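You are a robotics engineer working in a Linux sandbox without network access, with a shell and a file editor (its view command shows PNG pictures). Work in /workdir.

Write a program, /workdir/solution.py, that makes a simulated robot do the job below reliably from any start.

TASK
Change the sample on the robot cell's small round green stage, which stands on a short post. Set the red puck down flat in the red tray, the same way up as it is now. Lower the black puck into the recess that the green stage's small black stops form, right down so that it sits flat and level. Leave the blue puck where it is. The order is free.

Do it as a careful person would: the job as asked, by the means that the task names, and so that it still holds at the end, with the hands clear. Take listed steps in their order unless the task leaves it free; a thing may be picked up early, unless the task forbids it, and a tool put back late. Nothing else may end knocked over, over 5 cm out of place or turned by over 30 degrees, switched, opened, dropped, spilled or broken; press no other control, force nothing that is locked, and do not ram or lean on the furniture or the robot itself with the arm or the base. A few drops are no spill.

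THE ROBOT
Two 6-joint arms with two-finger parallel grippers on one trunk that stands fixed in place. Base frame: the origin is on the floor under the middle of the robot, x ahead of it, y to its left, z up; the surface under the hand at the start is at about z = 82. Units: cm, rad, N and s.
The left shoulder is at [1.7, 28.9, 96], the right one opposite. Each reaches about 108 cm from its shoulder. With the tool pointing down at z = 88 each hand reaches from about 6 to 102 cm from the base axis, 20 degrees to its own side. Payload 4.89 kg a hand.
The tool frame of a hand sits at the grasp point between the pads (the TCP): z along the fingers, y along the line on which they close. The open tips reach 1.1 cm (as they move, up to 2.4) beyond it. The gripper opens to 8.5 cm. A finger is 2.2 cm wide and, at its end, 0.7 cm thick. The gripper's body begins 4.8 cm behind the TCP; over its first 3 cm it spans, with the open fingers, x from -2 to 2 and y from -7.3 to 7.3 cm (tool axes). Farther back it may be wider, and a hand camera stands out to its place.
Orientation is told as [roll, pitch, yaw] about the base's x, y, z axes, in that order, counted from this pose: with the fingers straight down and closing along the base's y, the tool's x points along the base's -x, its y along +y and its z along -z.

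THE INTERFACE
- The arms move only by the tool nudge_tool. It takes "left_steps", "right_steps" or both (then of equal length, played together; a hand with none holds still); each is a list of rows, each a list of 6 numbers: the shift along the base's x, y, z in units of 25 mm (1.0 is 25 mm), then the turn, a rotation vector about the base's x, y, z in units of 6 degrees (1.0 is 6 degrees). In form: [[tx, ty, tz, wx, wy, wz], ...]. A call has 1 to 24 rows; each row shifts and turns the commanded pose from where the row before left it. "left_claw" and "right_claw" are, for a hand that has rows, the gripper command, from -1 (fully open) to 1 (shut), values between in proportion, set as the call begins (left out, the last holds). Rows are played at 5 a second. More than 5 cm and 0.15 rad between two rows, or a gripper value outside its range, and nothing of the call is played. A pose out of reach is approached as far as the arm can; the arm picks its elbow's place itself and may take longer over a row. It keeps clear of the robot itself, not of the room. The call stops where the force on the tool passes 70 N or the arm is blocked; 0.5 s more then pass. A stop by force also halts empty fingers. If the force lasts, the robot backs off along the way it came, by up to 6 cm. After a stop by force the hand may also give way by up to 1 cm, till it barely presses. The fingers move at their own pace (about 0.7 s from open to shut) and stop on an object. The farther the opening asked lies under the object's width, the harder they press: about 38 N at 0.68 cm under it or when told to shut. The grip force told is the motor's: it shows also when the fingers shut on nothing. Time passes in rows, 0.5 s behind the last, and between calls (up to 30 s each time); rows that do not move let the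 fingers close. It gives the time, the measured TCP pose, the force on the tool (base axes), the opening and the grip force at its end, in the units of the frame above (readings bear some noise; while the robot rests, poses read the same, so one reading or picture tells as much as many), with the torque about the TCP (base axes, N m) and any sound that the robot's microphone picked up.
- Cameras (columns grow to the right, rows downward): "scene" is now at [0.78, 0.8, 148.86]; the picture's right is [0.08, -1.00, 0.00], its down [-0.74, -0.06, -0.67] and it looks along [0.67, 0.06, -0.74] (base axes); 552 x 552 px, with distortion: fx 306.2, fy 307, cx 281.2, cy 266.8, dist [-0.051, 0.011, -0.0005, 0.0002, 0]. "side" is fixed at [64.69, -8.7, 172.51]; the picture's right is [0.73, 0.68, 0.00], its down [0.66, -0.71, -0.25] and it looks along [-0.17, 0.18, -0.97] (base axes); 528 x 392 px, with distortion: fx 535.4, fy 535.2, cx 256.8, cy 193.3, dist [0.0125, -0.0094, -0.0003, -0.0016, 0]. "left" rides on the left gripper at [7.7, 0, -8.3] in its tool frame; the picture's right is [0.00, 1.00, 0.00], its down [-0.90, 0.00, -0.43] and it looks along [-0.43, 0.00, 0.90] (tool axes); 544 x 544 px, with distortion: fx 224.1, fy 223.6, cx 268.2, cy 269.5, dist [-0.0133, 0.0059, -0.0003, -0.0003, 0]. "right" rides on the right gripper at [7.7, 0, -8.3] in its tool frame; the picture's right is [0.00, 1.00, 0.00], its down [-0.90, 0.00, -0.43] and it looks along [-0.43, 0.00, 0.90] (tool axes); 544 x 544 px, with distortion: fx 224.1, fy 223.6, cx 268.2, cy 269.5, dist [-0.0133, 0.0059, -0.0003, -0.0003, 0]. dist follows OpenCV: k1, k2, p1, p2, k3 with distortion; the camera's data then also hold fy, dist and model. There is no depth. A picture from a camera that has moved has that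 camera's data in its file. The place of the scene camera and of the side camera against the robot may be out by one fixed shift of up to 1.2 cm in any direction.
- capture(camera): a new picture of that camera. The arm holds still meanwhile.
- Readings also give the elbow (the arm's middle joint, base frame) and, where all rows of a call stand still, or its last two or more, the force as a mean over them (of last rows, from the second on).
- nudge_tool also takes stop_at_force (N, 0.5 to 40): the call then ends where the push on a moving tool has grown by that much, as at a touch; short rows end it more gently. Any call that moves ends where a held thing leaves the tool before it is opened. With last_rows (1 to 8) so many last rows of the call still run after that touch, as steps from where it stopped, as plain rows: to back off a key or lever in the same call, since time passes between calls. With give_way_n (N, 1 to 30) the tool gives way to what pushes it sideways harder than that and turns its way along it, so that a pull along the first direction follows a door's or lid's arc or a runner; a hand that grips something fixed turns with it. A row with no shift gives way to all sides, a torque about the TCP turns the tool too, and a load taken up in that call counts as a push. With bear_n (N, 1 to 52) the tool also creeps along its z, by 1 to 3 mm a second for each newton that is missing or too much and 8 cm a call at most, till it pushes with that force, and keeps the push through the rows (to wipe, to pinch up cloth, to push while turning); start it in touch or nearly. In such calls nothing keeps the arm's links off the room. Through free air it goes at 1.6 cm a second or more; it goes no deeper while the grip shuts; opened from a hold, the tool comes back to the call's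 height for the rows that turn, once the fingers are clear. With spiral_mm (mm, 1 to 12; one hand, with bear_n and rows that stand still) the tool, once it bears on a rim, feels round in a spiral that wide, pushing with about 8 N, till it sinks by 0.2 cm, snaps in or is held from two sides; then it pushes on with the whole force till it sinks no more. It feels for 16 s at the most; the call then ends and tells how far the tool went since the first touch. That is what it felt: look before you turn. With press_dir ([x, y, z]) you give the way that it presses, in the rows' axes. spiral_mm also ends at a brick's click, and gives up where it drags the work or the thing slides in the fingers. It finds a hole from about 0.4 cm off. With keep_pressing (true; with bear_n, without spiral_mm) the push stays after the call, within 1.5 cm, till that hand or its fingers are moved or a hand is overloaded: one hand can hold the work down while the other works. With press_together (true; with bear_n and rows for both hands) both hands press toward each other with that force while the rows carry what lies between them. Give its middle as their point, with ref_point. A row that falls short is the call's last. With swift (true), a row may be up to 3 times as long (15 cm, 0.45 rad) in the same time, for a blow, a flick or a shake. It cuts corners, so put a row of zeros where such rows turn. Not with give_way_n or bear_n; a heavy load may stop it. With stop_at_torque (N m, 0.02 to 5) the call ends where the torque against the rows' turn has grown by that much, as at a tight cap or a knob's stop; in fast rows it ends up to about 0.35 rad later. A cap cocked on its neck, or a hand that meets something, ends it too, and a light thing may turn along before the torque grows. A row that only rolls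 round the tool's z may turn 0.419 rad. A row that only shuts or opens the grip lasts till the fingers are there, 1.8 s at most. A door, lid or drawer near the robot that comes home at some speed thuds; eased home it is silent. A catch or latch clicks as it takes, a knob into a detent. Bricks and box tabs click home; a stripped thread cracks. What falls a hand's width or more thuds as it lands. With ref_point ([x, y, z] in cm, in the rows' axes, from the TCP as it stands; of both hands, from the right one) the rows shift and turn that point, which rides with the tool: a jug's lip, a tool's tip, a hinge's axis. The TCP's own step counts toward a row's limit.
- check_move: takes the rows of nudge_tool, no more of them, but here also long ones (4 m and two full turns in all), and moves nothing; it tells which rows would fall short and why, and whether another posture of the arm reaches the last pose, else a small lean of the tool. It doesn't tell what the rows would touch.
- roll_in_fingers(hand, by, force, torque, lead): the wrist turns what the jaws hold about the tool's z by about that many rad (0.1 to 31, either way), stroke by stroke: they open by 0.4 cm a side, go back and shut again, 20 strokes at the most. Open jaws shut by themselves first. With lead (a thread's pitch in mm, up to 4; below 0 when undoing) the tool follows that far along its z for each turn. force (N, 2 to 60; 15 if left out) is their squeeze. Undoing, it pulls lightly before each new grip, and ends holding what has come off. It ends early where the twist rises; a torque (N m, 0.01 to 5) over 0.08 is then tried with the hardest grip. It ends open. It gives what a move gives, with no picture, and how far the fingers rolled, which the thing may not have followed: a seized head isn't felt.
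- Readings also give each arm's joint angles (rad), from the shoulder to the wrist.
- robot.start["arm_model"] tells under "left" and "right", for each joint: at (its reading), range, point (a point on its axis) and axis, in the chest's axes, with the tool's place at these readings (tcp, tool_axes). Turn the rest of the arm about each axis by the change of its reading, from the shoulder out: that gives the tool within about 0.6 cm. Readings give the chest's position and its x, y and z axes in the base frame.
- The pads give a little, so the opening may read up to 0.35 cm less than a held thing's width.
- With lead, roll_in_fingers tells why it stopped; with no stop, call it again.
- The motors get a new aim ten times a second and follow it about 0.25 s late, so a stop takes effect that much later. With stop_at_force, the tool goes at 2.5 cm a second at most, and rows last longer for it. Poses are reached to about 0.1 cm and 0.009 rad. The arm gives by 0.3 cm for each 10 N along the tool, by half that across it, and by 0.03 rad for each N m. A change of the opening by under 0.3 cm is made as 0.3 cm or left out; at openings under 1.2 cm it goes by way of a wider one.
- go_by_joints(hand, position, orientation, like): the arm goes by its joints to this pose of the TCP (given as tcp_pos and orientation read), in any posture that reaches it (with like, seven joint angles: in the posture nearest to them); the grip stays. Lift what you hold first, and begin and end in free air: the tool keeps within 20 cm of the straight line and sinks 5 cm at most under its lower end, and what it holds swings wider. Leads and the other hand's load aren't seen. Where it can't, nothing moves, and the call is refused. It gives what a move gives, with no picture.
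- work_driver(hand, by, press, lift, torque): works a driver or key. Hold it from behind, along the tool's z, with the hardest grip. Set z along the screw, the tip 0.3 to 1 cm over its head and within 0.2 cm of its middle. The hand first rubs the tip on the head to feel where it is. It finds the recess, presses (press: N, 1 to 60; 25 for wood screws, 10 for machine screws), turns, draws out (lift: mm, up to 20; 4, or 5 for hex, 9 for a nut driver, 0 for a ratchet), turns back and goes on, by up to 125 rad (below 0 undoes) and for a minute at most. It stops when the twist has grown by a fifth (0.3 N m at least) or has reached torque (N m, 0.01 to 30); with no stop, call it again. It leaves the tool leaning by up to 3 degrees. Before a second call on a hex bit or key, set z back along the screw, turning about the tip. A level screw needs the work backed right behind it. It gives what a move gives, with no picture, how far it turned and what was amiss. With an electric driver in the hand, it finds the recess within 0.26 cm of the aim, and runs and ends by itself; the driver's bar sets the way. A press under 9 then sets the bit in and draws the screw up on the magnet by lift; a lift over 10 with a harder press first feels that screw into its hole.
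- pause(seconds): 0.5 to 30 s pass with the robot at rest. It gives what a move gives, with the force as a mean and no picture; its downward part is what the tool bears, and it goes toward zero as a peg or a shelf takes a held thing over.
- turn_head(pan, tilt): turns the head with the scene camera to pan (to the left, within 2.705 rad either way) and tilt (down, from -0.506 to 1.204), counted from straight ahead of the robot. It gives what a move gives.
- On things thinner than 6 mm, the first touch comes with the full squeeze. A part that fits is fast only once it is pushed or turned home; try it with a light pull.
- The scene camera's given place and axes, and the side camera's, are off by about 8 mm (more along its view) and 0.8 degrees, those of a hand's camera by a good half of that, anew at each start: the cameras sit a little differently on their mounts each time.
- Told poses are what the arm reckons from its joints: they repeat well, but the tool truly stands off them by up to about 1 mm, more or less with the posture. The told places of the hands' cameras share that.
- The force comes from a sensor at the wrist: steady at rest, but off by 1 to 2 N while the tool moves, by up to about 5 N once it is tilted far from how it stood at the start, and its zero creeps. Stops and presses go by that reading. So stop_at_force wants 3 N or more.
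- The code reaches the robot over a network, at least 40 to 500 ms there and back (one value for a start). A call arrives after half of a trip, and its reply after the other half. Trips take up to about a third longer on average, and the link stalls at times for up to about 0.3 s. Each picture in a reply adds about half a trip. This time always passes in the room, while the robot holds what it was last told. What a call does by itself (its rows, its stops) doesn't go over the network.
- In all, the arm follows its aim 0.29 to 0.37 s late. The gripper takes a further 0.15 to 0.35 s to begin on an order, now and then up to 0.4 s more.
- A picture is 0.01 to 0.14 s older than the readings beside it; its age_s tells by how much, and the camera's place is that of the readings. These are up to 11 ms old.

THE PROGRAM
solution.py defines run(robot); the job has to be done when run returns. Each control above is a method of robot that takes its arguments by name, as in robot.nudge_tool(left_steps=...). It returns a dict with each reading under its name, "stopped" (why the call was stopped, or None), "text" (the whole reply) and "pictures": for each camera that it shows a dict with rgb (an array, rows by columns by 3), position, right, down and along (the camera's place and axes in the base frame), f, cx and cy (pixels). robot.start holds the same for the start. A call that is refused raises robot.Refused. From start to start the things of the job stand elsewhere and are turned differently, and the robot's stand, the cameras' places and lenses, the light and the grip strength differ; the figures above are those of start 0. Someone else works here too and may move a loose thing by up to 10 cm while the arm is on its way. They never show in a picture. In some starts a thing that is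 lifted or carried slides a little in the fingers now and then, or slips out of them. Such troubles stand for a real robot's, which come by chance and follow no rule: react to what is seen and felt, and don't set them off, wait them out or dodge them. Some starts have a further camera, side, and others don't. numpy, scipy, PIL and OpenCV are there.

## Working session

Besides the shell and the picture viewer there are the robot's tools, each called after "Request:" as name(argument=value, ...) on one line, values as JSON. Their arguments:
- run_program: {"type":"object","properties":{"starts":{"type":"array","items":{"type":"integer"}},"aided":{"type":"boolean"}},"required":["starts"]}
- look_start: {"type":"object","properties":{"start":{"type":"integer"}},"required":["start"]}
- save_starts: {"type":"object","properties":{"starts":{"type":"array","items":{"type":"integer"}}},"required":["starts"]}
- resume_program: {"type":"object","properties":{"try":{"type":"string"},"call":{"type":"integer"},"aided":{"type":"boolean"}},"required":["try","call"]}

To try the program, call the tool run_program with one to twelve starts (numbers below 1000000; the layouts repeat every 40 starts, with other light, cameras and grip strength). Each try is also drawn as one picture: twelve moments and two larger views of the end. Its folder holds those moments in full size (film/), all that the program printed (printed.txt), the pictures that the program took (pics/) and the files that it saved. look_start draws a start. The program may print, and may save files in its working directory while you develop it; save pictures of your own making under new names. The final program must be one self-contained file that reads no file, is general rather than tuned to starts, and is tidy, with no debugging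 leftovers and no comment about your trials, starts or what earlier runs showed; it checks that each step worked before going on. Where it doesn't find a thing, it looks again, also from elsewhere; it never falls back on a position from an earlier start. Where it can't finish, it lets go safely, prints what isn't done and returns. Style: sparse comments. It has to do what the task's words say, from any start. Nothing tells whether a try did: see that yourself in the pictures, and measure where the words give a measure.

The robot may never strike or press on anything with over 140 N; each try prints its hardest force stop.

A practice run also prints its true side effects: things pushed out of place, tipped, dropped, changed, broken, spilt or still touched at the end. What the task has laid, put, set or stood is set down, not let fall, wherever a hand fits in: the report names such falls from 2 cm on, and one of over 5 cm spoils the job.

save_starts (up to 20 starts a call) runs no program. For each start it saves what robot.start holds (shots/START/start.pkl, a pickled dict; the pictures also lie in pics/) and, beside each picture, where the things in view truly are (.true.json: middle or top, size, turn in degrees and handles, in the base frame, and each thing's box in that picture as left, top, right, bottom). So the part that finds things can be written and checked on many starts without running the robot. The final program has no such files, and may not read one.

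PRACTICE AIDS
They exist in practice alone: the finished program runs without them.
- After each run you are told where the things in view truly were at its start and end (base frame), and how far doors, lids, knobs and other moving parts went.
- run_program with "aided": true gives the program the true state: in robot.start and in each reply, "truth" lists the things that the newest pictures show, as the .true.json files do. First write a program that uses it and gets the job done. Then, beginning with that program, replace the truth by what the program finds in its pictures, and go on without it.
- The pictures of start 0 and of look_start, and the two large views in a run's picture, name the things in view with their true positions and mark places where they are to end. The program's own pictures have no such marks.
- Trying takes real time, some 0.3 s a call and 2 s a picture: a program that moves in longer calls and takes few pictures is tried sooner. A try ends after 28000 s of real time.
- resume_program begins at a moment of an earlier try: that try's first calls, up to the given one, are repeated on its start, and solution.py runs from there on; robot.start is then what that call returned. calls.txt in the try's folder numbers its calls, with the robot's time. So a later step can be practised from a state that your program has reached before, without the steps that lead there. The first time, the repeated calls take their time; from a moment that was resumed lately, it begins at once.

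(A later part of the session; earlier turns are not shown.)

Request:
run_program(starts=[1014,1016,1017,1019,1021,1022,1024,1025,1026,1027,1030,1032])

```text
start 1014: the program ran to its end; ended at 161 s after 80 calls; force stops 0; side effects: none; picture: runs/037_start1014/film.png
truly, at the start (base frame, cm): round workpiece middle [72.3, 1.2, 91.2], turned -2.0 degrees; reject tray top [65.8, -13.4, 82.4], turned 88.0 degrees; round workpiece middle [82.0, -22.8, 83.2], turned -49.0 degrees; first cell pick-up nest top [72.3, 1.2, 90.0], turned -2.0 degrees; reject tray middle [65.8, -13.4, 83.2], turned 88.0 degrees; round workpiece middle [81.3, -15.6, 83.2], turned 23.0 degrees
truly, at the end (base frame, cm): round workpiece middle [65.9, -13.3, 83.6], turned -43.0 degrees; reject tray top [65.8, -13.4, 82.4], turned 88.0 degrees; round workpiece middle [72.1, 1.3, 91.2], turned -26.0 degrees; first cell pick-up nest top [72.3, 1.2, 90.0], turned -2.0 degrees
truly, parts that move: first robot wrist turns from -100 (shut) to 30 (open) degrees: 0 at the start, 0 to 0 on the way, 0 at the end; first robot turret turns from -70 (shut) to 70 (open) degrees: 0 at the start, 0 to 0 on the way, 0 at the end; first cell master button slides from 0 (shut) to 4 (open) mm: -0 at the start, -0 to -0 on the way, -0 at the end; first cell teach button slides from 0 (shut) to 4 (open) mm: -0 at the start, -0 to -0 on the way, -0 at the end; first cell emergency stop slides from 0 (shut) to 10 (open) mm: 0 at the start, 0 to 0 on the way, 0 at the end; first cell motors button slides from 0 (shut) to 4 (open) mm: -0 at the start, -0 to -0 on the way, -0 at the end; first cell start button slides from 0 (shut) to 4 (open) mm: -0 at the start, -0 to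 -0 on the way, -0 at the end; first robot cell hand turntable turns from 0 (shut) to 360 (open) degrees: 0 at the start, 0 to 0 on the way, 0 at the end
The red puck sits flat in the red tray.
The black puck sits flat in the recess of the stage.

start 1016: the program ran to its end; ended at 143 s after 76 calls; force stops 0; side effects: none; picture: runs/037_start1016/film.png
truly, at the start (base frame, cm): round workpiece middle [73.5, 9.8, 91.2], turned 6.0 degrees; reject tray top [69.2, -5.6, 82.4], turned 96.0 degrees; round workpiece middle [81.9, 1.0, 83.2], turned 98.0 degrees; first cell pick-up nest top [73.5, 9.8, 90.0], turned 6.0 degrees; first robot wrist middle [82.5, 32.5, 143.0], turned to 0.0 degrees (shut -100.0, open 30.0); first cell motors button middle [35.3, 20.5, 76.5], slid to -0.0 (shut 0.0, open 0.4); first cell teach button middle [35.9, 15.0, 76.5], slid to -0.0 (shut 0.0, open 0.4); first cell master button middle [39.0, 7.0, 76.5], slid to -0.0 (shut 0.0, open 0.4); reject tray middle [69.2, -5.6, 83.2], turned 96.0 degrees
truly, at the end (base frame, cm): round workpiece middle [69.2, -5.8, 83.6], turned -35.0 degrees; reject tray top [69.2, -5.6, 82.4], turned 96.0 degrees; round workpiece middle [73.5, 9.8, 91.2], turned 94.0 degrees; first cell pick-up nest top [73.5, 9.8, 90.0], turned 6.0 degrees
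truly, parts that move: first robot wrist turns from -100 (shut) to 30 (open) degrees: 0 at the start, 0 to 0 on the way, 0 at the end; first cell motors button slides from 0 (shut) to 4 (open) mm: -0 at the start, -0 to -0 on the way, -0 at the end; first cell teach button slides from 0 (shut) to 4 (open) mm: -0 at the start, -0 to -0 on the way, -0 at the end; first cell master button slides from 0 (shut) to 4 (open) mm: -0 at the start, -0 to -0 on the way, -0 at the end; first robot turret turns from -70 (shut) to 70 (open) degrees: 0 at the start, 0 to 0 on the way, 0 at the end; first cell emergency stop slides from 0 (shut) to 10 (open) mm: 0 at the start, 0 to 0 on the way, 0 at the end; first cell start button slides from 0 (shut) to 4 (open) mm: -0 at the start, -0 to -0 on the way, -0 at the end
The red puck sits flat in the red tray.
The black puck sits flat in the recess of the stage.

start 1017: the program ran to its end; ended at 144 s after 75 calls; force stops 0; side effects: none; picture: runs/037_start1017/film.png
truly, at the start (base frame, cm): round workpiece middle [69.6, -10.1, 91.2], turned -5.0 degrees; reject tray top [62.5, -24.5, 82.4], turned 85.0 degrees; round workpiece middle [73.5, -18.7, 83.2], turned 109.0 degrees; first cell pick-up nest top [69.6, -10.1, 90.0], turned -5.0 degrees; reject tray middle [62.5, -24.5, 83.2], turned 85.0 degrees; round workpiece middle [77.8, -27.3, 83.2], turned 20.0 degrees; first cell motors button middle [34.0, 7.3, 76.5], slid to -0.0 (shut 0.0, open 0.4); first cell teach button middle [33.5, 1.9, 76.5], slid to -0.0 (shut 0.0, open 0.4); first cell master button middle [35.2, -6.6, 76.5], slid to -0.0 (shut 0.0, open 0.4); first cell emergency stop middle [28.9, -6.1, 78.8], slid to 0.0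 (shut 0.0, open 1.0); first robot wrist middle [82.5, 10.5, 143.0], turned to 0.0 degrees (shut -100.0, open 30.0)
truly, at the end (base frame, cm): round workpiece middle [64.0, -21.8, 83.6], turned 78.0 degrees; reject tray top [62.5, -24.5, 82.4], turned 85.0 degrees; round workpiece middle [69.5, -10.1, 91.2], turned 108.0 degrees; first cell pick-up nest top [69.6, -10.1, 90.0], turned -5.0 degrees
truly, parts that move: first cell motors button slides from 0 (shut) to 4 (open) mm: -0 at the start, -0 to -0 on the way, -0 at the end; first cell teach button slides from 0 (shut) to 4 (open) mm: -0 at the start, -0 to -0 on the way, -0 at the end; first cell master button slides from 0 (shut) to 4 (open) mm: -0 at the start, -0 to -0 on the way, -0 at the end; first cell emergency stop slides from 0 (shut) to 10 (open) mm: 0 at the start, 0 to 0 on the way, 0 at the end; first robot wrist turns from -100 (shut) to 30 (open) degrees: 0 at the start, 0 to 0 on the way, 0 at the end; first robot turret turns from -70 (shut) to 70 (open) degrees: 0 at the start, 0 to 0 on the way, 0 at the end; first cell jog minus button slides from 0 (shut) to 4 (open) mm: -0 at the start, -0 to -0 on the way, -0 at the end; first cell jog plus button slides from 0 (shut) to 4 (open) mm: -0 at the start, -0 to -0 on the way, -0 at the end
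The red puck sits flat in the red tray.
The black puck sits flat in the recess of the stage.

start 1019: the program ran to its end; ended at 155 s after 74 calls; force stops 0; side effects: none; picture: runs/037_start1019/film.png
truly, at the start (base frame, cm): round workpiece middle [73.7, -4.6, 91.2], turned -5.0 degrees; reject tray top [66.5, -19.0, 82.4], turned 85.0 degrees; round workpiece middle [74.5, -27.5, 83.2], turned 37.0 degrees; first cell pick-up nest top [73.7, -4.6, 90.0], turned -5.0 degrees; reject tray middle [66.5, -19.0, 83.2], turned 85.0 degrees; first cell emergency stop middle [33.0, -0.3, 78.8], slid to 0.0 (shut 0.0, open 1.0); first cell teach button middle [37.7, 7.6, 76.5], slid to -0.0 (shut 0.0, open 0.4); first cell motors button middle [38.2, 13.1, 76.5], slid to -0.0 (shut 0.0, open 0.4); first cell master button middle [39.3, -0.8, 76.5], slid to -0.0 (shut 0.0, open 0.4)
truly, at the end (base frame, cm): round workpiece middle [66.4, -18.9, 83.6], turned -45.0 degrees; reject tray top [66.5, -19.0, 82.4], turned 85.0 degrees; round workpiece middle [73.6, -4.6, 91.2], turned 37.0 degrees; first cell pick-up nest top [73.7, -4.6, 90.0], turned -5.0 degrees
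truly, parts that move: first cell emergency stop slides from 0 (shut) to 10 (open) mm: 0 at the start, 0 to 0 on the way, 0 at the end; first cell teach button slides from 0 (shut) to 4 (open) mm: -0 at the start, -0 to -0 on the way, -0 at the end; first cell motors button slides from 0 (shut) to 4 (open) mm: -0 at the start, -0 to -0 on the way, -0 at the end; first cell master button slides from 0 (shut) to 4 (open) mm: -0 at the start, -0 to -0 on the way, -0 at the end; first robot wrist turns from -100 (shut) to 30 (open) degrees: 0 at the start, 0 to 0 on the way, 0 at the end; first robot turret turns from -70 (shut) to 70 (open) degrees: 0 at the start, 0 to 0 on the way, 0 at the end; first cell start button slides from 0 (shut) to 4 (open) mm: -0 at the start, -0 to -0 on the way, -0 at the end; first cell jog plus button slides from 0 (shut) to 4 (open) mm: -0 at the start, -0 to -0 on the way, -0 at the end
The red puck sits flat in the red tray.
The black puck sits flat in the recess of the stage.

start 1021: the program ran to its end; ended at 168 s after 79 calls; force stops 0; side effects: none; picture: runs/037_start1021/film.png
truly, at the start (base frame, cm): round workpiece middle [67.9, -1.9, 91.2], turned -1.0 degrees; reject tray top [61.6, -16.7, 82.4], turned 89.0 degrees; round workpiece middle [74.3, -9.5, 83.2], turned -63.0 degrees; first cell pick-up nest top [67.9, -1.9, 90.0], turned -1.0 degrees; reject tray middle [61.6, -16.7, 83.2], turned 89.0 degrees; round workpiece middle [77.1, -18.6, 83.2], turned 24.0 degrees
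truly, at the end (base frame, cm): round workpiece middle [61.6, -16.6, 83.6], turned -2.0 degrees; reject tray top [61.6, -16.7, 82.4], turned 89.0 degrees; round workpiece middle [67.8, -1.9, 91.2], turned -62.0 degrees; first cell pick-up nest top [67.9, -1.9, 90.0], turned -1.0 degrees
truly, parts that move: first cell master button slides from 0 (shut) to 4 (open) mm: -0 at the start, -0 to -0 on the way, -0 at the end; first cell teach button slides from 0 (shut) to 4 (open) mm: -0 at the start, -0 to -0 on the way, -0 at the end; first cell emergency stop slides from 0 (shut) to 10 (open) mm: 0 at the start, 0 to 0 on the way, 0 at the end; first cell motors button slides from 0 (shut) to 4 (open) mm: -0 at the start, -0 to -0 on the way, -0 at the end; first robot turret turns from -70 (shut) to 70 (open) degrees: 0 at the start, 0 to 0 on the way, 0 at the end
The red puck sits flat in the red tray.
The black puck sits flat in the recess of the stage.

start 1022: the program ran to its end; ended at 155 s after 74 calls; force stops 0; side effects: none; picture: runs/037_start1022/film.png
truly, at the start (base frame, cm): round workpiece middle [68.5, 14.5, 91.2], turned -5.0 degrees; reject tray top [61.4, 0.1, 82.4], turned 85.0 degrees; round workpiece middle [79.2, 6.7, 83.2], turned 87.0 degrees; first cell pick-up nest top [68.5, 14.5, 90.0], turned -5.0 degrees; reject tray middle [61.4, 0.1, 83.2], turned 85.0 degrees; first robot wrist middle [81.5, 35.1, 143.0], turned to 0.0 degrees (shut -100.0, open 30.0); round workpiece middle [76.7, -2.6, 83.2], turned 20.0 degrees
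truly, at the end (base frame, cm): round workpiece middle [61.4, 0.2, 83.6], turned -92.0 degrees; reject tray top [61.4, 0.1, 82.4], turned 85.0 degrees; round workpiece middle [68.4, 14.5, 91.2], turned 87.0 degrees; first cell pick-up nest top [68.5, 14.5, 90.0], turned -5.0 degrees
truly, parts that move: first robot wrist turns from -100 (shut) to 30 (open) degrees: 0 at the start, 0 to 0 on the way, 0 at the end; first robot turret turns from -70 (shut) to 70 (open) degrees: 0 at the start, 0 to 0 on the way, 0 at the end; first cell master button slides from 0 (shut) to 4 (open) mm: -0 at the start, -0 to -0 on the way, -0 at the end; first cell teach button slides from 0 (shut) to 4 (open) mm: -0 at the start, -0 to -0 on the way, -0 at the end; first cell emergency stop slides from 0 (shut) to 10 (open) mm: 0 at the start, 0 to 0 on the way, 0 at the end; first cell motors button slides from 0 (shut) to 4 (open) mm: -0 at the start, -0 to -0 on the way, -0 at the end
The red puck sits flat in the red tray.
The black puck sits flat in the recess of the stage.

start 1024: the program ran to its end; ended at 155 s after 77 calls; force stops 0; side effects: none; picture: runs/037_start1024/film.png
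truly, at the start (base frame, cm): round workpiece middle [69.0, 4.8, 91.2], turned 1.0 degrees; reject tray top [63.5, -10.2, 82.4], turned 91.0 degrees; round workpiece middle [79.0, -3.1, 83.2], turned 126.0 degrees; first cell pick-up nest top [69.0, 4.8, 90.0], turned 1.0 degrees; first robot wrist middle [79.7, 26.7, 143.0], turned to 0.0 degrees (shut -100.0, open 30.0); reject tray middle [63.5, -10.2, 83.2], turned 91.0 degrees
truly, at the end (base frame, cm): round workpiece middle [62.5, -7.4, 83.6], turned -29.0 degrees; reject tray top [63.5, -10.2, 82.4], turned 91.0 degrees; round workpiece middle [69.0, 4.9, 91.2], turned 126.0 degrees; first cell pick-up nest top [69.0, 4.8, 90.0], turned 1.0 degrees
truly, parts that move: first robot wrist turns from -100 (shut) to 30 (open) degrees: 0 at the start, 0 to 0 on the way, 0 at the end; first robot turret turns from -70 (shut) to 70 (open) degrees: 0 at the start, 0 to 0 on the way, 0 at the end; first cell master button slides from 0 (shut) to 4 (open) mm: -0 at the start, -0 to -0 on the way, -0 at the end; first cell teach button slides from 0 (shut) to 4 (open) mm: -0 at the start, -0 to -0 on the way, -0 at the end; first cell emergency stop slides from 0 (shut) to 10 (open) mm: 0 at the start, 0 to 0 on the way, 0 at the end; first cell motors button slides from 0 (shut) to 4 (open) mm: -0 at the start, -0 to -0 on the way, -0 at the end
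The red puck sits flat in the red tray.
The black puck sits flat in the recess of the stage.

start 1025: the program ran to its end; ended at 148 s after 78 calls; force stops 0; side effects: none; picture: runs/037_start1025/film.png
truly, at the start (base frame, cm): round workpiece middle [70.2, 7.9, 91.2], turned 1.0 degrees; reject tray top [64.6, -7.1, 82.4], turned 91.0 degrees; round workpiece middle [76.2, 1.3, 83.2], turned 69.0 degrees; first cell pick-up nest top [70.2, 7.9, 90.0], turned 1.0 degrees; reject tray middle [64.6, -7.1, 83.2], turned 91.0 degrees; first robot wrist middle [81.1, 29.6, 143.0], turned to 0.0 degrees (shut -100.0, open 30.0); round workpiece middle [80.1, -8.4, 83.2], turned 26.0 degrees; first cell motors button middle [33.1, 21.8, 76.5], slid to -0.0 (shut 0.0, open 0.4)
truly, at the end (base frame, cm): round workpiece middle [64.5, -7.2, 83.6], turned -80.0 degrees; reject tray top [64.6, -7.1, 82.4], turned 91.0 degrees; round workpiece middle [70.2, 7.8, 91.2], turned 67.0 degrees; first cell pick-up nest top [70.2, 7.9, 90.0], turned 1.0 degrees
truly, parts that move: first robot wrist turns from -100 (shut) to 30 (open) degrees: 0 at the start, 0 to 0 on the way, 0 at the end; first cell motors button slides from 0 (shut) to 4 (open) mm: -0 at the start, -0 to -0 on the way, -0 at the end; first cell master button slides from 0 (shut) to 4 (open) mm: -0 at the start, -0 to -0 on the way, -0 at the end; first cell teach button slides from 0 (shut) to 4 (open) mm: -0 at the start, -0 to -0 on the way, -0 at the end; first cell emergency stop slides from 0 (shut) to 10 (open) mm: 0 at the start, 0 to 0 on the way, 0 at the end; first robot turret turns from -70 (shut) to 70 (open) degrees: 0 at the start, 0 to 0 on the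 way, 0 at the end
The red puck sits flat in the red tray.
The black puck sits flat in the recess of the stage.

start 1026: the program ran to its end; ended at 210 s after 99 calls; force stops 0; side effects: none; picture: runs/037_start1026/film.png
truly, at the start (base frame, cm): round workpiece middle [71.5, -6.2, 91.2], turned -4.0 degrees; reject tray top [64.7, -20.7, 82.4], turned 86.0 degrees; round workpiece middle [83.2, -15.1, 83.2], turned -129.0 degrees; first cell pick-up nest top [71.5, -6.2, 90.0], turned -4.0 degrees; first robot wrist middle [84.1, 14.6, 143.0], turned to 0.0 degrees (shut -100.0, open 30.0); first cell motors button middle [35.6, 10.7, 76.5], slid to -0.0 (shut 0.0, open 0.4); first cell teach button middle [35.3, 5.2, 76.5], slid to -0.0 (shut 0.0, open 0.4); reject tray middle [64.7, -20.7, 83.2], turned 86.0 degrees; first cell master button middle [37.1, -3.3, 76.5], slid to -0.0 (shut 0.0, open 0.4); first cell emergency stop middle [30.8, -2.9, 78.8], slid to 0.0 (shut 0.0, open 1.0)
truly, at the end (base frame, cm): round workpiece middle [64.6, -20.7, 83.6], turned 78.0 degrees; reject tray top [64.7, -20.7, 82.4], turned 86.0 degrees; round workpiece middle [71.5, -6.3, 91.2], turned -142.0 degrees; first cell pick-up nest top [71.5, -6.2, 90.0], turned -4.0 degrees
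truly, parts that move: first robot wrist turns from -100 (shut) to 30 (open) degrees: 0 at the start, 0 to 0 on the way, 0 at the end; first cell motors button slides from 0 (shut) to 4 (open) mm: -0 at the start, -0 to -0 on the way, -0 at the end; first cell teach button slides from 0 (shut) to 4 (open) mm: -0 at the start, -0 to -0 on the way, -0 at the end; first cell master button slides from 0 (shut) to 4 (open) mm: -0 at the start, -0 to -0 on the way, -0 at the end; first cell emergency stop slides from 0 (shut) to 10 (open) mm: 0 at the start, 0 to 0 on the way, 0 at the end; first robot turret turns from -70 (shut) to 70 (open) degrees: 0 at the start, 0 to 0 on the way, 0 at the end; first cell jog plus button slides from 0 (shut) to 4 (open) mm: -0 at the start, -0 to -0 on the way, -0 at the end; first cell jog minus button slides from 0 (shut) to 4 (open) mm: -0 at the start, -0 to -0 on the way, -0 at the end
Starting over with the black puck: the left hand did not arrive: stopped in row 7 (left hand): the held thing left the tool.
The red puck sits flat in the red tray.
The black puck sits flat in the recess of the stage.

start 1027: the program ran to its end; ended at 163 s after 81 calls; force stops 0; side effects: none; picture: runs/037_start1027/film.png
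truly, at the start (base frame, cm): round workpiece middle [70.0, 11.1, 91.2], turned 1.0 degrees; reject tray top [64.3, -3.9, 82.4], turned 91.0 degrees; round workpiece middle [74.1, 2.1, 83.2], turned 4.0 degrees; first cell pick-up nest top [70.0, 11.1, 90.0], turned 1.0 degrees; reject tray middle [64.3, -3.9, 83.2], turned 91.0 degrees; first robot wrist middle [81.0, 32.8, 143.0], turned to 0.0 degrees (shut -100.0, open 30.0); round workpiece middle [79.8, -5.2, 83.2], turned 26.0 degrees
truly, at the end (base frame, cm): round workpiece middle [64.1, -3.9, 83.6], turned -49.0 degrees; reject tray top [64.3, -3.9, 82.4], turned 91.0 degrees; round workpiece middle [70.1, 11.1, 91.2], turned 3.0 degrees; first cell pick-up nest top [70.0, 11.1, 90.0], turned 1.0 degrees
truly, parts that move: first robot wrist turns from -100 (shut) to 30 (open) degrees: 0 at the start, 0 to 0 on the way, 0 at the end; first robot turret turns from -70 (shut) to 70 (open) degrees: 0 at the start, 0 to 0 on the way, 0 at the end; first cell master button slides from 0 (shut) to 4 (open) mm: -0 at the start, -0 to -0 on the way, -0 at the end; first cell teach button slides from 0 (shut) to 4 (open) mm: -0 at the start, -0 to -0 on the way, -0 at the end; first cell emergency stop slides from 0 (shut) to 10 (open) mm: 0 at the start, 0 to 0 on the way, 0 at the end; first cell motors button slides from 0 (shut) to 4 (open) mm: -0 at the start, -0 to -0 on the way, -0 at the end; first cell home button slides from 0 (shut) to 4 (open) mm: -0 at the start, -0 to -0 on the way, -0 at the end; first cell start button slides from 0 (shut) to 4 (open) mm: -0 at the start, -0 to -0 on the way, -0 at the end
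The red puck sits flat in the red tray.
The black puck sits flat in the recess of the stage.

start 1030: the program ran to its end; ended at 997 s after 426 calls; force stops 0; side effects: none; picture: runs/037_start1030/film.png
truly, at the start (base frame, cm): round workpiece middle [75.4, 13.4, 91.2], turned -7.0 degrees; reject tray top [67.8, -0.8, 82.4], turned 83.0 degrees; round workpiece middle [80.6, -10.8, 83.2], turned -84.0 degrees; first cell pick-up nest top [75.4, 13.4, 90.0], turned -7.0 degrees; first cell emergency stop middle [34.8, 18.9, 78.8], slid to 0.0 (shut 0.0, open 1.0); first cell master button middle [41.1, 18.2, 76.5], slid to -0.0 (shut 0.0, open 0.4); first cell teach button middle [39.8, 26.7, 76.5], slid to -0.0 (shut 0.0, open 0.4); reject tray middle [67.8, -0.8, 83.2], turned 83.0 degrees; first cell motors button middle [40.4, 32.2, 76.5], slid to -0.0 (shut 0.0, open 0.4)
truly, at the end (base frame, cm): round workpiece middle [67.8, -0.7, 83.6], turned -139.0 degrees; reject tray top [67.8, -0.8, 82.4], turned 83.0 degrees; round workpiece middle [75.4, 13.3, 91.2], turned -81.0 degrees; first cell pick-up nest top [75.4, 13.4, 90.0], turned -7.0 degrees
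truly, parts that move: first cell emergency stop slides from 0 (shut) to 10 (open) mm: 0 at the start, 0 to 0 on the way, 0 at the end; first cell master button slides from 0 (shut) to 4 (open) mm: -0 at the start, -0 to -0 on the way, -0 at the end; first cell teach button slides from 0 (shut) to 4 (open) mm: -0 at the start, -0 to -0 on the way, -0 at the end; first cell motors button slides from 0 (shut) to 4 (open) mm: -0 at the start, -0 to -0 on the way, -0 at the end; first robot wrist turns from -100 (shut) to 30 (open) degrees: 0 at the start, 0 to 0 on the way, 0 at the end; first robot turret turns from -70 (shut) to 70 (open) degrees: 0 at the start, 0 to 0 on the way, 0 at the end; first cell home button slides from 0 (shut) to 4 (open) mm: -0 at the start, -0 to -0 on the way, -0 at the end; first cell start button slides from 0 (shut) to 4 (open) mm: -0 at the start, -0 to -0 on the way, -0 at the end
Starting over with the red puck: the left hand did not arrive: stopped in row 12 (left hand): the held thing left the tool.
Starting over with the red puck: the left hand did not arrive: stopped in row 10 (left hand): the held thing left the tool.
Starting over with the red puck: the left hand did not arrive: stopped in row 15 (left hand): the held thing left the tool.
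Starting over with the red puck: the left hand did not arrive: stopped in row 10 (left hand): the held thing left the tool.
Starting over with the red puck: the left hand did not arrive: stopped in row 9 (left hand): the held thing left the tool.
Starting over with the red puck: the left hand did not arrive: stopped in row 5 (left hand): the held thing left the tool.
Starting over with the red puck: the left hand did not arrive: stopped in row 6 (left hand): the held thing left the tool.
The red puck sits flat in the red tray.
The black puck sits flat in the recess of the stage.

start 1032: the program ran to its end; ended at 153 s after 74 calls; force stops 0; side effects: none; picture: runs/037_start1032/film.png
truly, at the start (base frame, cm): round workpiece middle [73.1, -5.3, 91.2], turned 0.0 degrees; reject tray top [67.1, -20.2, 82.4], turned 90.0 degrees; round workpiece middle [76.2, -12.3, 83.2], turned 170.0 degrees; first cell pick-up nest top [73.1, -5.3, 90.0], turned 0.0 degrees; reject tray middle [67.1, -20.2, 83.2], turned 90.0 degrees; first robot wrist middle [84.6, 16.2, 143.0], turned to 0.0 degrees (shut -100.0, open 30.0)
truly, at the end (base frame, cm): round workpiece middle [66.8, -20.1, 83.6], turned 70.0 degrees; reject tray top [67.1, -20.2, 82.4], turned 90.0 degrees; round workpiece middle [73.0, -5.2, 91.2], turned 169.0 degrees; first cell pick-up nest top [73.1, -5.3, 90.0], turned 0.0 degrees
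truly, parts that move: first robot wrist turns from -100 (shut) to 30 (open) degrees: 0 at the start, 0 to 0 on the way, 0 at the end; first robot turret turns from -70 (shut) to 70 (open) degrees: 0 at the start, 0 to 0 on the way, 0 at the end; first cell master button slides from 0 (shut) to 4 (open) mm: -0 at the start, -0 to -0 on the way, -0 at the end; first cell teach button slides from 0 (shut) to 4 (open) mm: -0 at the start, -0 to -0 on the way, -0 at the end; first cell emergency stop slides from 0 (shut) to 10 (open) mm: 0 at the start, 0 to 0 on the way, 0 at the end; first cell motors button slides from 0 (shut) to 4 (open) mm: -0 at the start, -0 to -0 on the way, -0 at the end; first cell jog plus button slides from 0 (shut) to 4 (open) mm: -0 at the start, -0 to -0 on the way, -0 at the end; first cell jog minus button slides from 0 (shut) to 4 (open) mm: -0 at the start, -0 to -0 on the way, -0 at the end
The red puck sits flat in the red tray.
The black puck sits flat in the recess of the stage.
```

```bash
cd /workdir && cat fin.py; python fin.py 037
```

```text
from lib import *
ims=[]
for run in sorted(glob.glob('runs/'+sys.argv[1]+'*')):
    c=cell_of(run); V=[]
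    for f in sorted(glob.glob(run+'/pics/*.json'),key=lambda f:int(os.path.basename(f).split('_')[0]))[-7:]:
        p=json.load(open(f)); p['rgb']=cv2.imread(f[:-4]+'png')[...,::-1]; v=View(p,5.5); v.raw=p['rgb']; V.append(v)
    S=c.fittings()
    for loc,half in (([-5.87,-14.9,1.65],4.6),([0,0,9.25],4.2),([9.7,-16.4,1.25],4.6)):
        pt=c.foot+turn_z(c.yaw)@loc
        v=max(V,key=lambda v:v.shows(pt+ring(UP,8)*2.5,S).mean()**3/np.linalg.norm(pt-v.eye)*(unit(pt-v.eye)@v.axes[:,2]))
        im,M=crop(v,pt,half,150); im=np.uint8(255*(im/255)**.7); cv2.putText(im,run.split('start')[1],(2,12),0,.45,(0,255,255)); ims.append(im)
mont(ims,9,'v/a1.png')
```

View /workdir/v/a1.png

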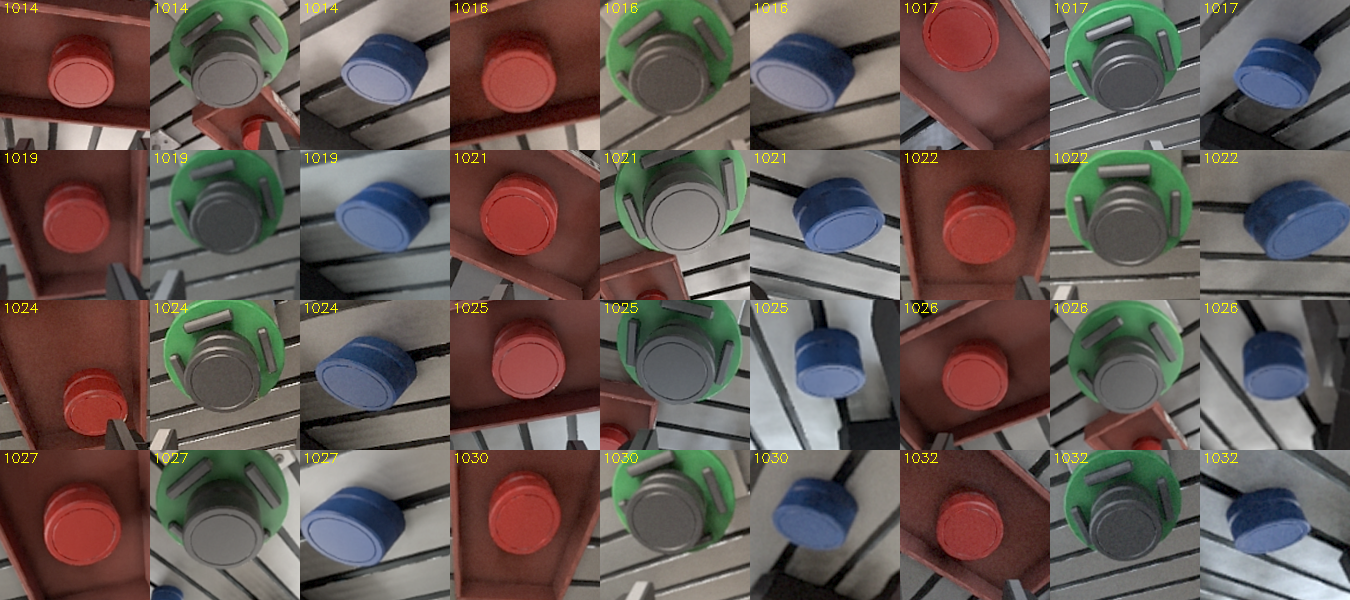

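```bash
cd /workdir && python - <<'E'
import cv2, numpy as np, glob, os
def pics(run):
    fs=sorted([f for f in glob.glob(run+'/pics/*.png') if not os.path.basename(f).startswith('000')],key=lambda f:int(os.path.basename(f).split('_')[0]))
    calls=[l.split() for l in open(run+'/calls.txt')]
    caps=[int(c[0]) for c in calls if c[3]=='capture']; pauses=[int(c[0]) for c in calls if c[3]=='pause']
    print(run,len(fs),len(caps),pauses)
    return fs,caps,pauses
def tile(f,t):
    im=cv2.imread(f); im=(255*(im/255.)**0.65).astype(np.uint8)[60:440,82:462]; im=cv2.resize(im,(200,200),interpolation=cv2.INTER_AREA)
    cv2.putText(im,t,(3,14),0,0.45,(0,255,255),1); return im
rows=[]
for s in (1017,1024):
    fs,caps,_=pics(f'runs/037_start{s}')
    rows.append(np.hstack([tile(f,f'{s} c{c}') for f,c in list(zip(fs,caps))[6:14]]))
fs,caps,pauses=pics('runs/037_start1030')
if len(fs)==len(caps):
    ks=[max(i for i,c in enumerate(caps) if c<p) for p in pauses]
    rows.append(np.hstack([tile(fs[k],f'1030 c{caps[k]}') for k in ks]+[np.zeros((200,200,3),np.uint8)]*(8-len(ks))))
cv2.imwrite('v/t2.png',np.vstack(rows))
E
```

```text
runs/037_start1017 25 25 []
runs/037_start1024 25 25 []
runs/037_start1030 138 138 [22, 72, 161, 181, 273, 326, 348]
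```

View /workdir/v/t2.png

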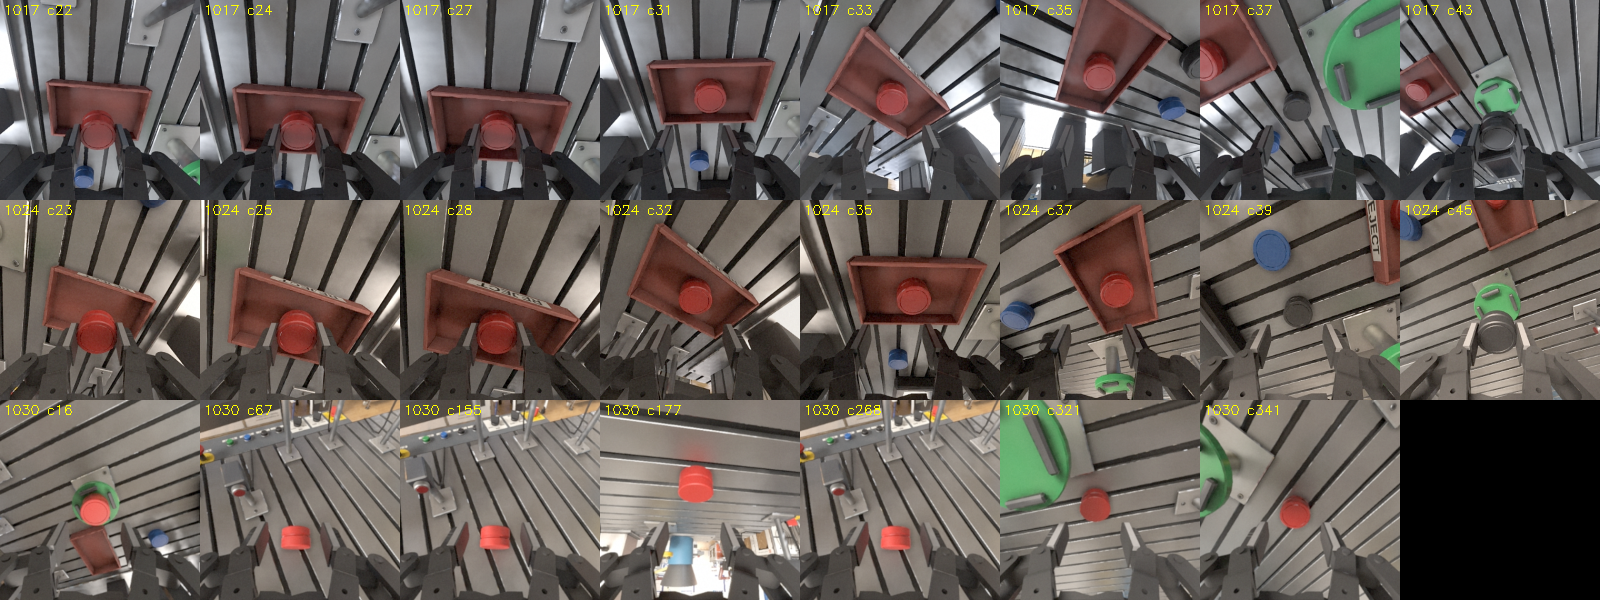

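```bash
cd /workdir && md5sum solution.py runs/032_start1033/solution.py runs/037_start1030/solution.py && grep -nE "open\(|pickle|imread|imwrite|truth|np\.load" solution.py; grep -c "Starting over" runs/032_*/printed.txt runs/037_*/printed.txt | grep -v ":0"; cat runs/032_start1028/printed.txt runs/032_start1035/printed.txt
```

```text
1a241cf6bc00e7c83af0c9ea5f2f0308  solution.py
1a241cf6bc00e7c83af0c9ea5f2f0308  runs/032_start1033/solution.py
1a241cf6bc00e7c83af0c9ea5f2f0308  runs/037_start1030/solution.py
runs/032_start1028/printed.txt:1
runs/032_start1033/printed.txt:2
runs/032_start1035/printed.txt:4
runs/037_start1026/printed.txt:1
runs/037_start1030/printed.txt:7
Starting over with the red puck: the left hand did not arrive: stopped in row 8 (left hand): the held thing left the tool.
The red puck sits flat in the red tray.
The black puck sits flat in the recess of the stage.
Starting over with the red puck: the left hand did not arrive: stopped in row 7 (left hand): the held thing left the tool.
Starting over with the red puck: the left hand did not arrive: stopped in row 6 (left hand): the held thing left the tool.
Starting over with the red puck: the left hand did not arrive: stopped in row 12 (left hand): the held thing left the tool.
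Starting over with the red puck: the red puck has left the fingers.
The red puck sits flat in the red tray.
The black puck sits flat in the recess of the stage.
```

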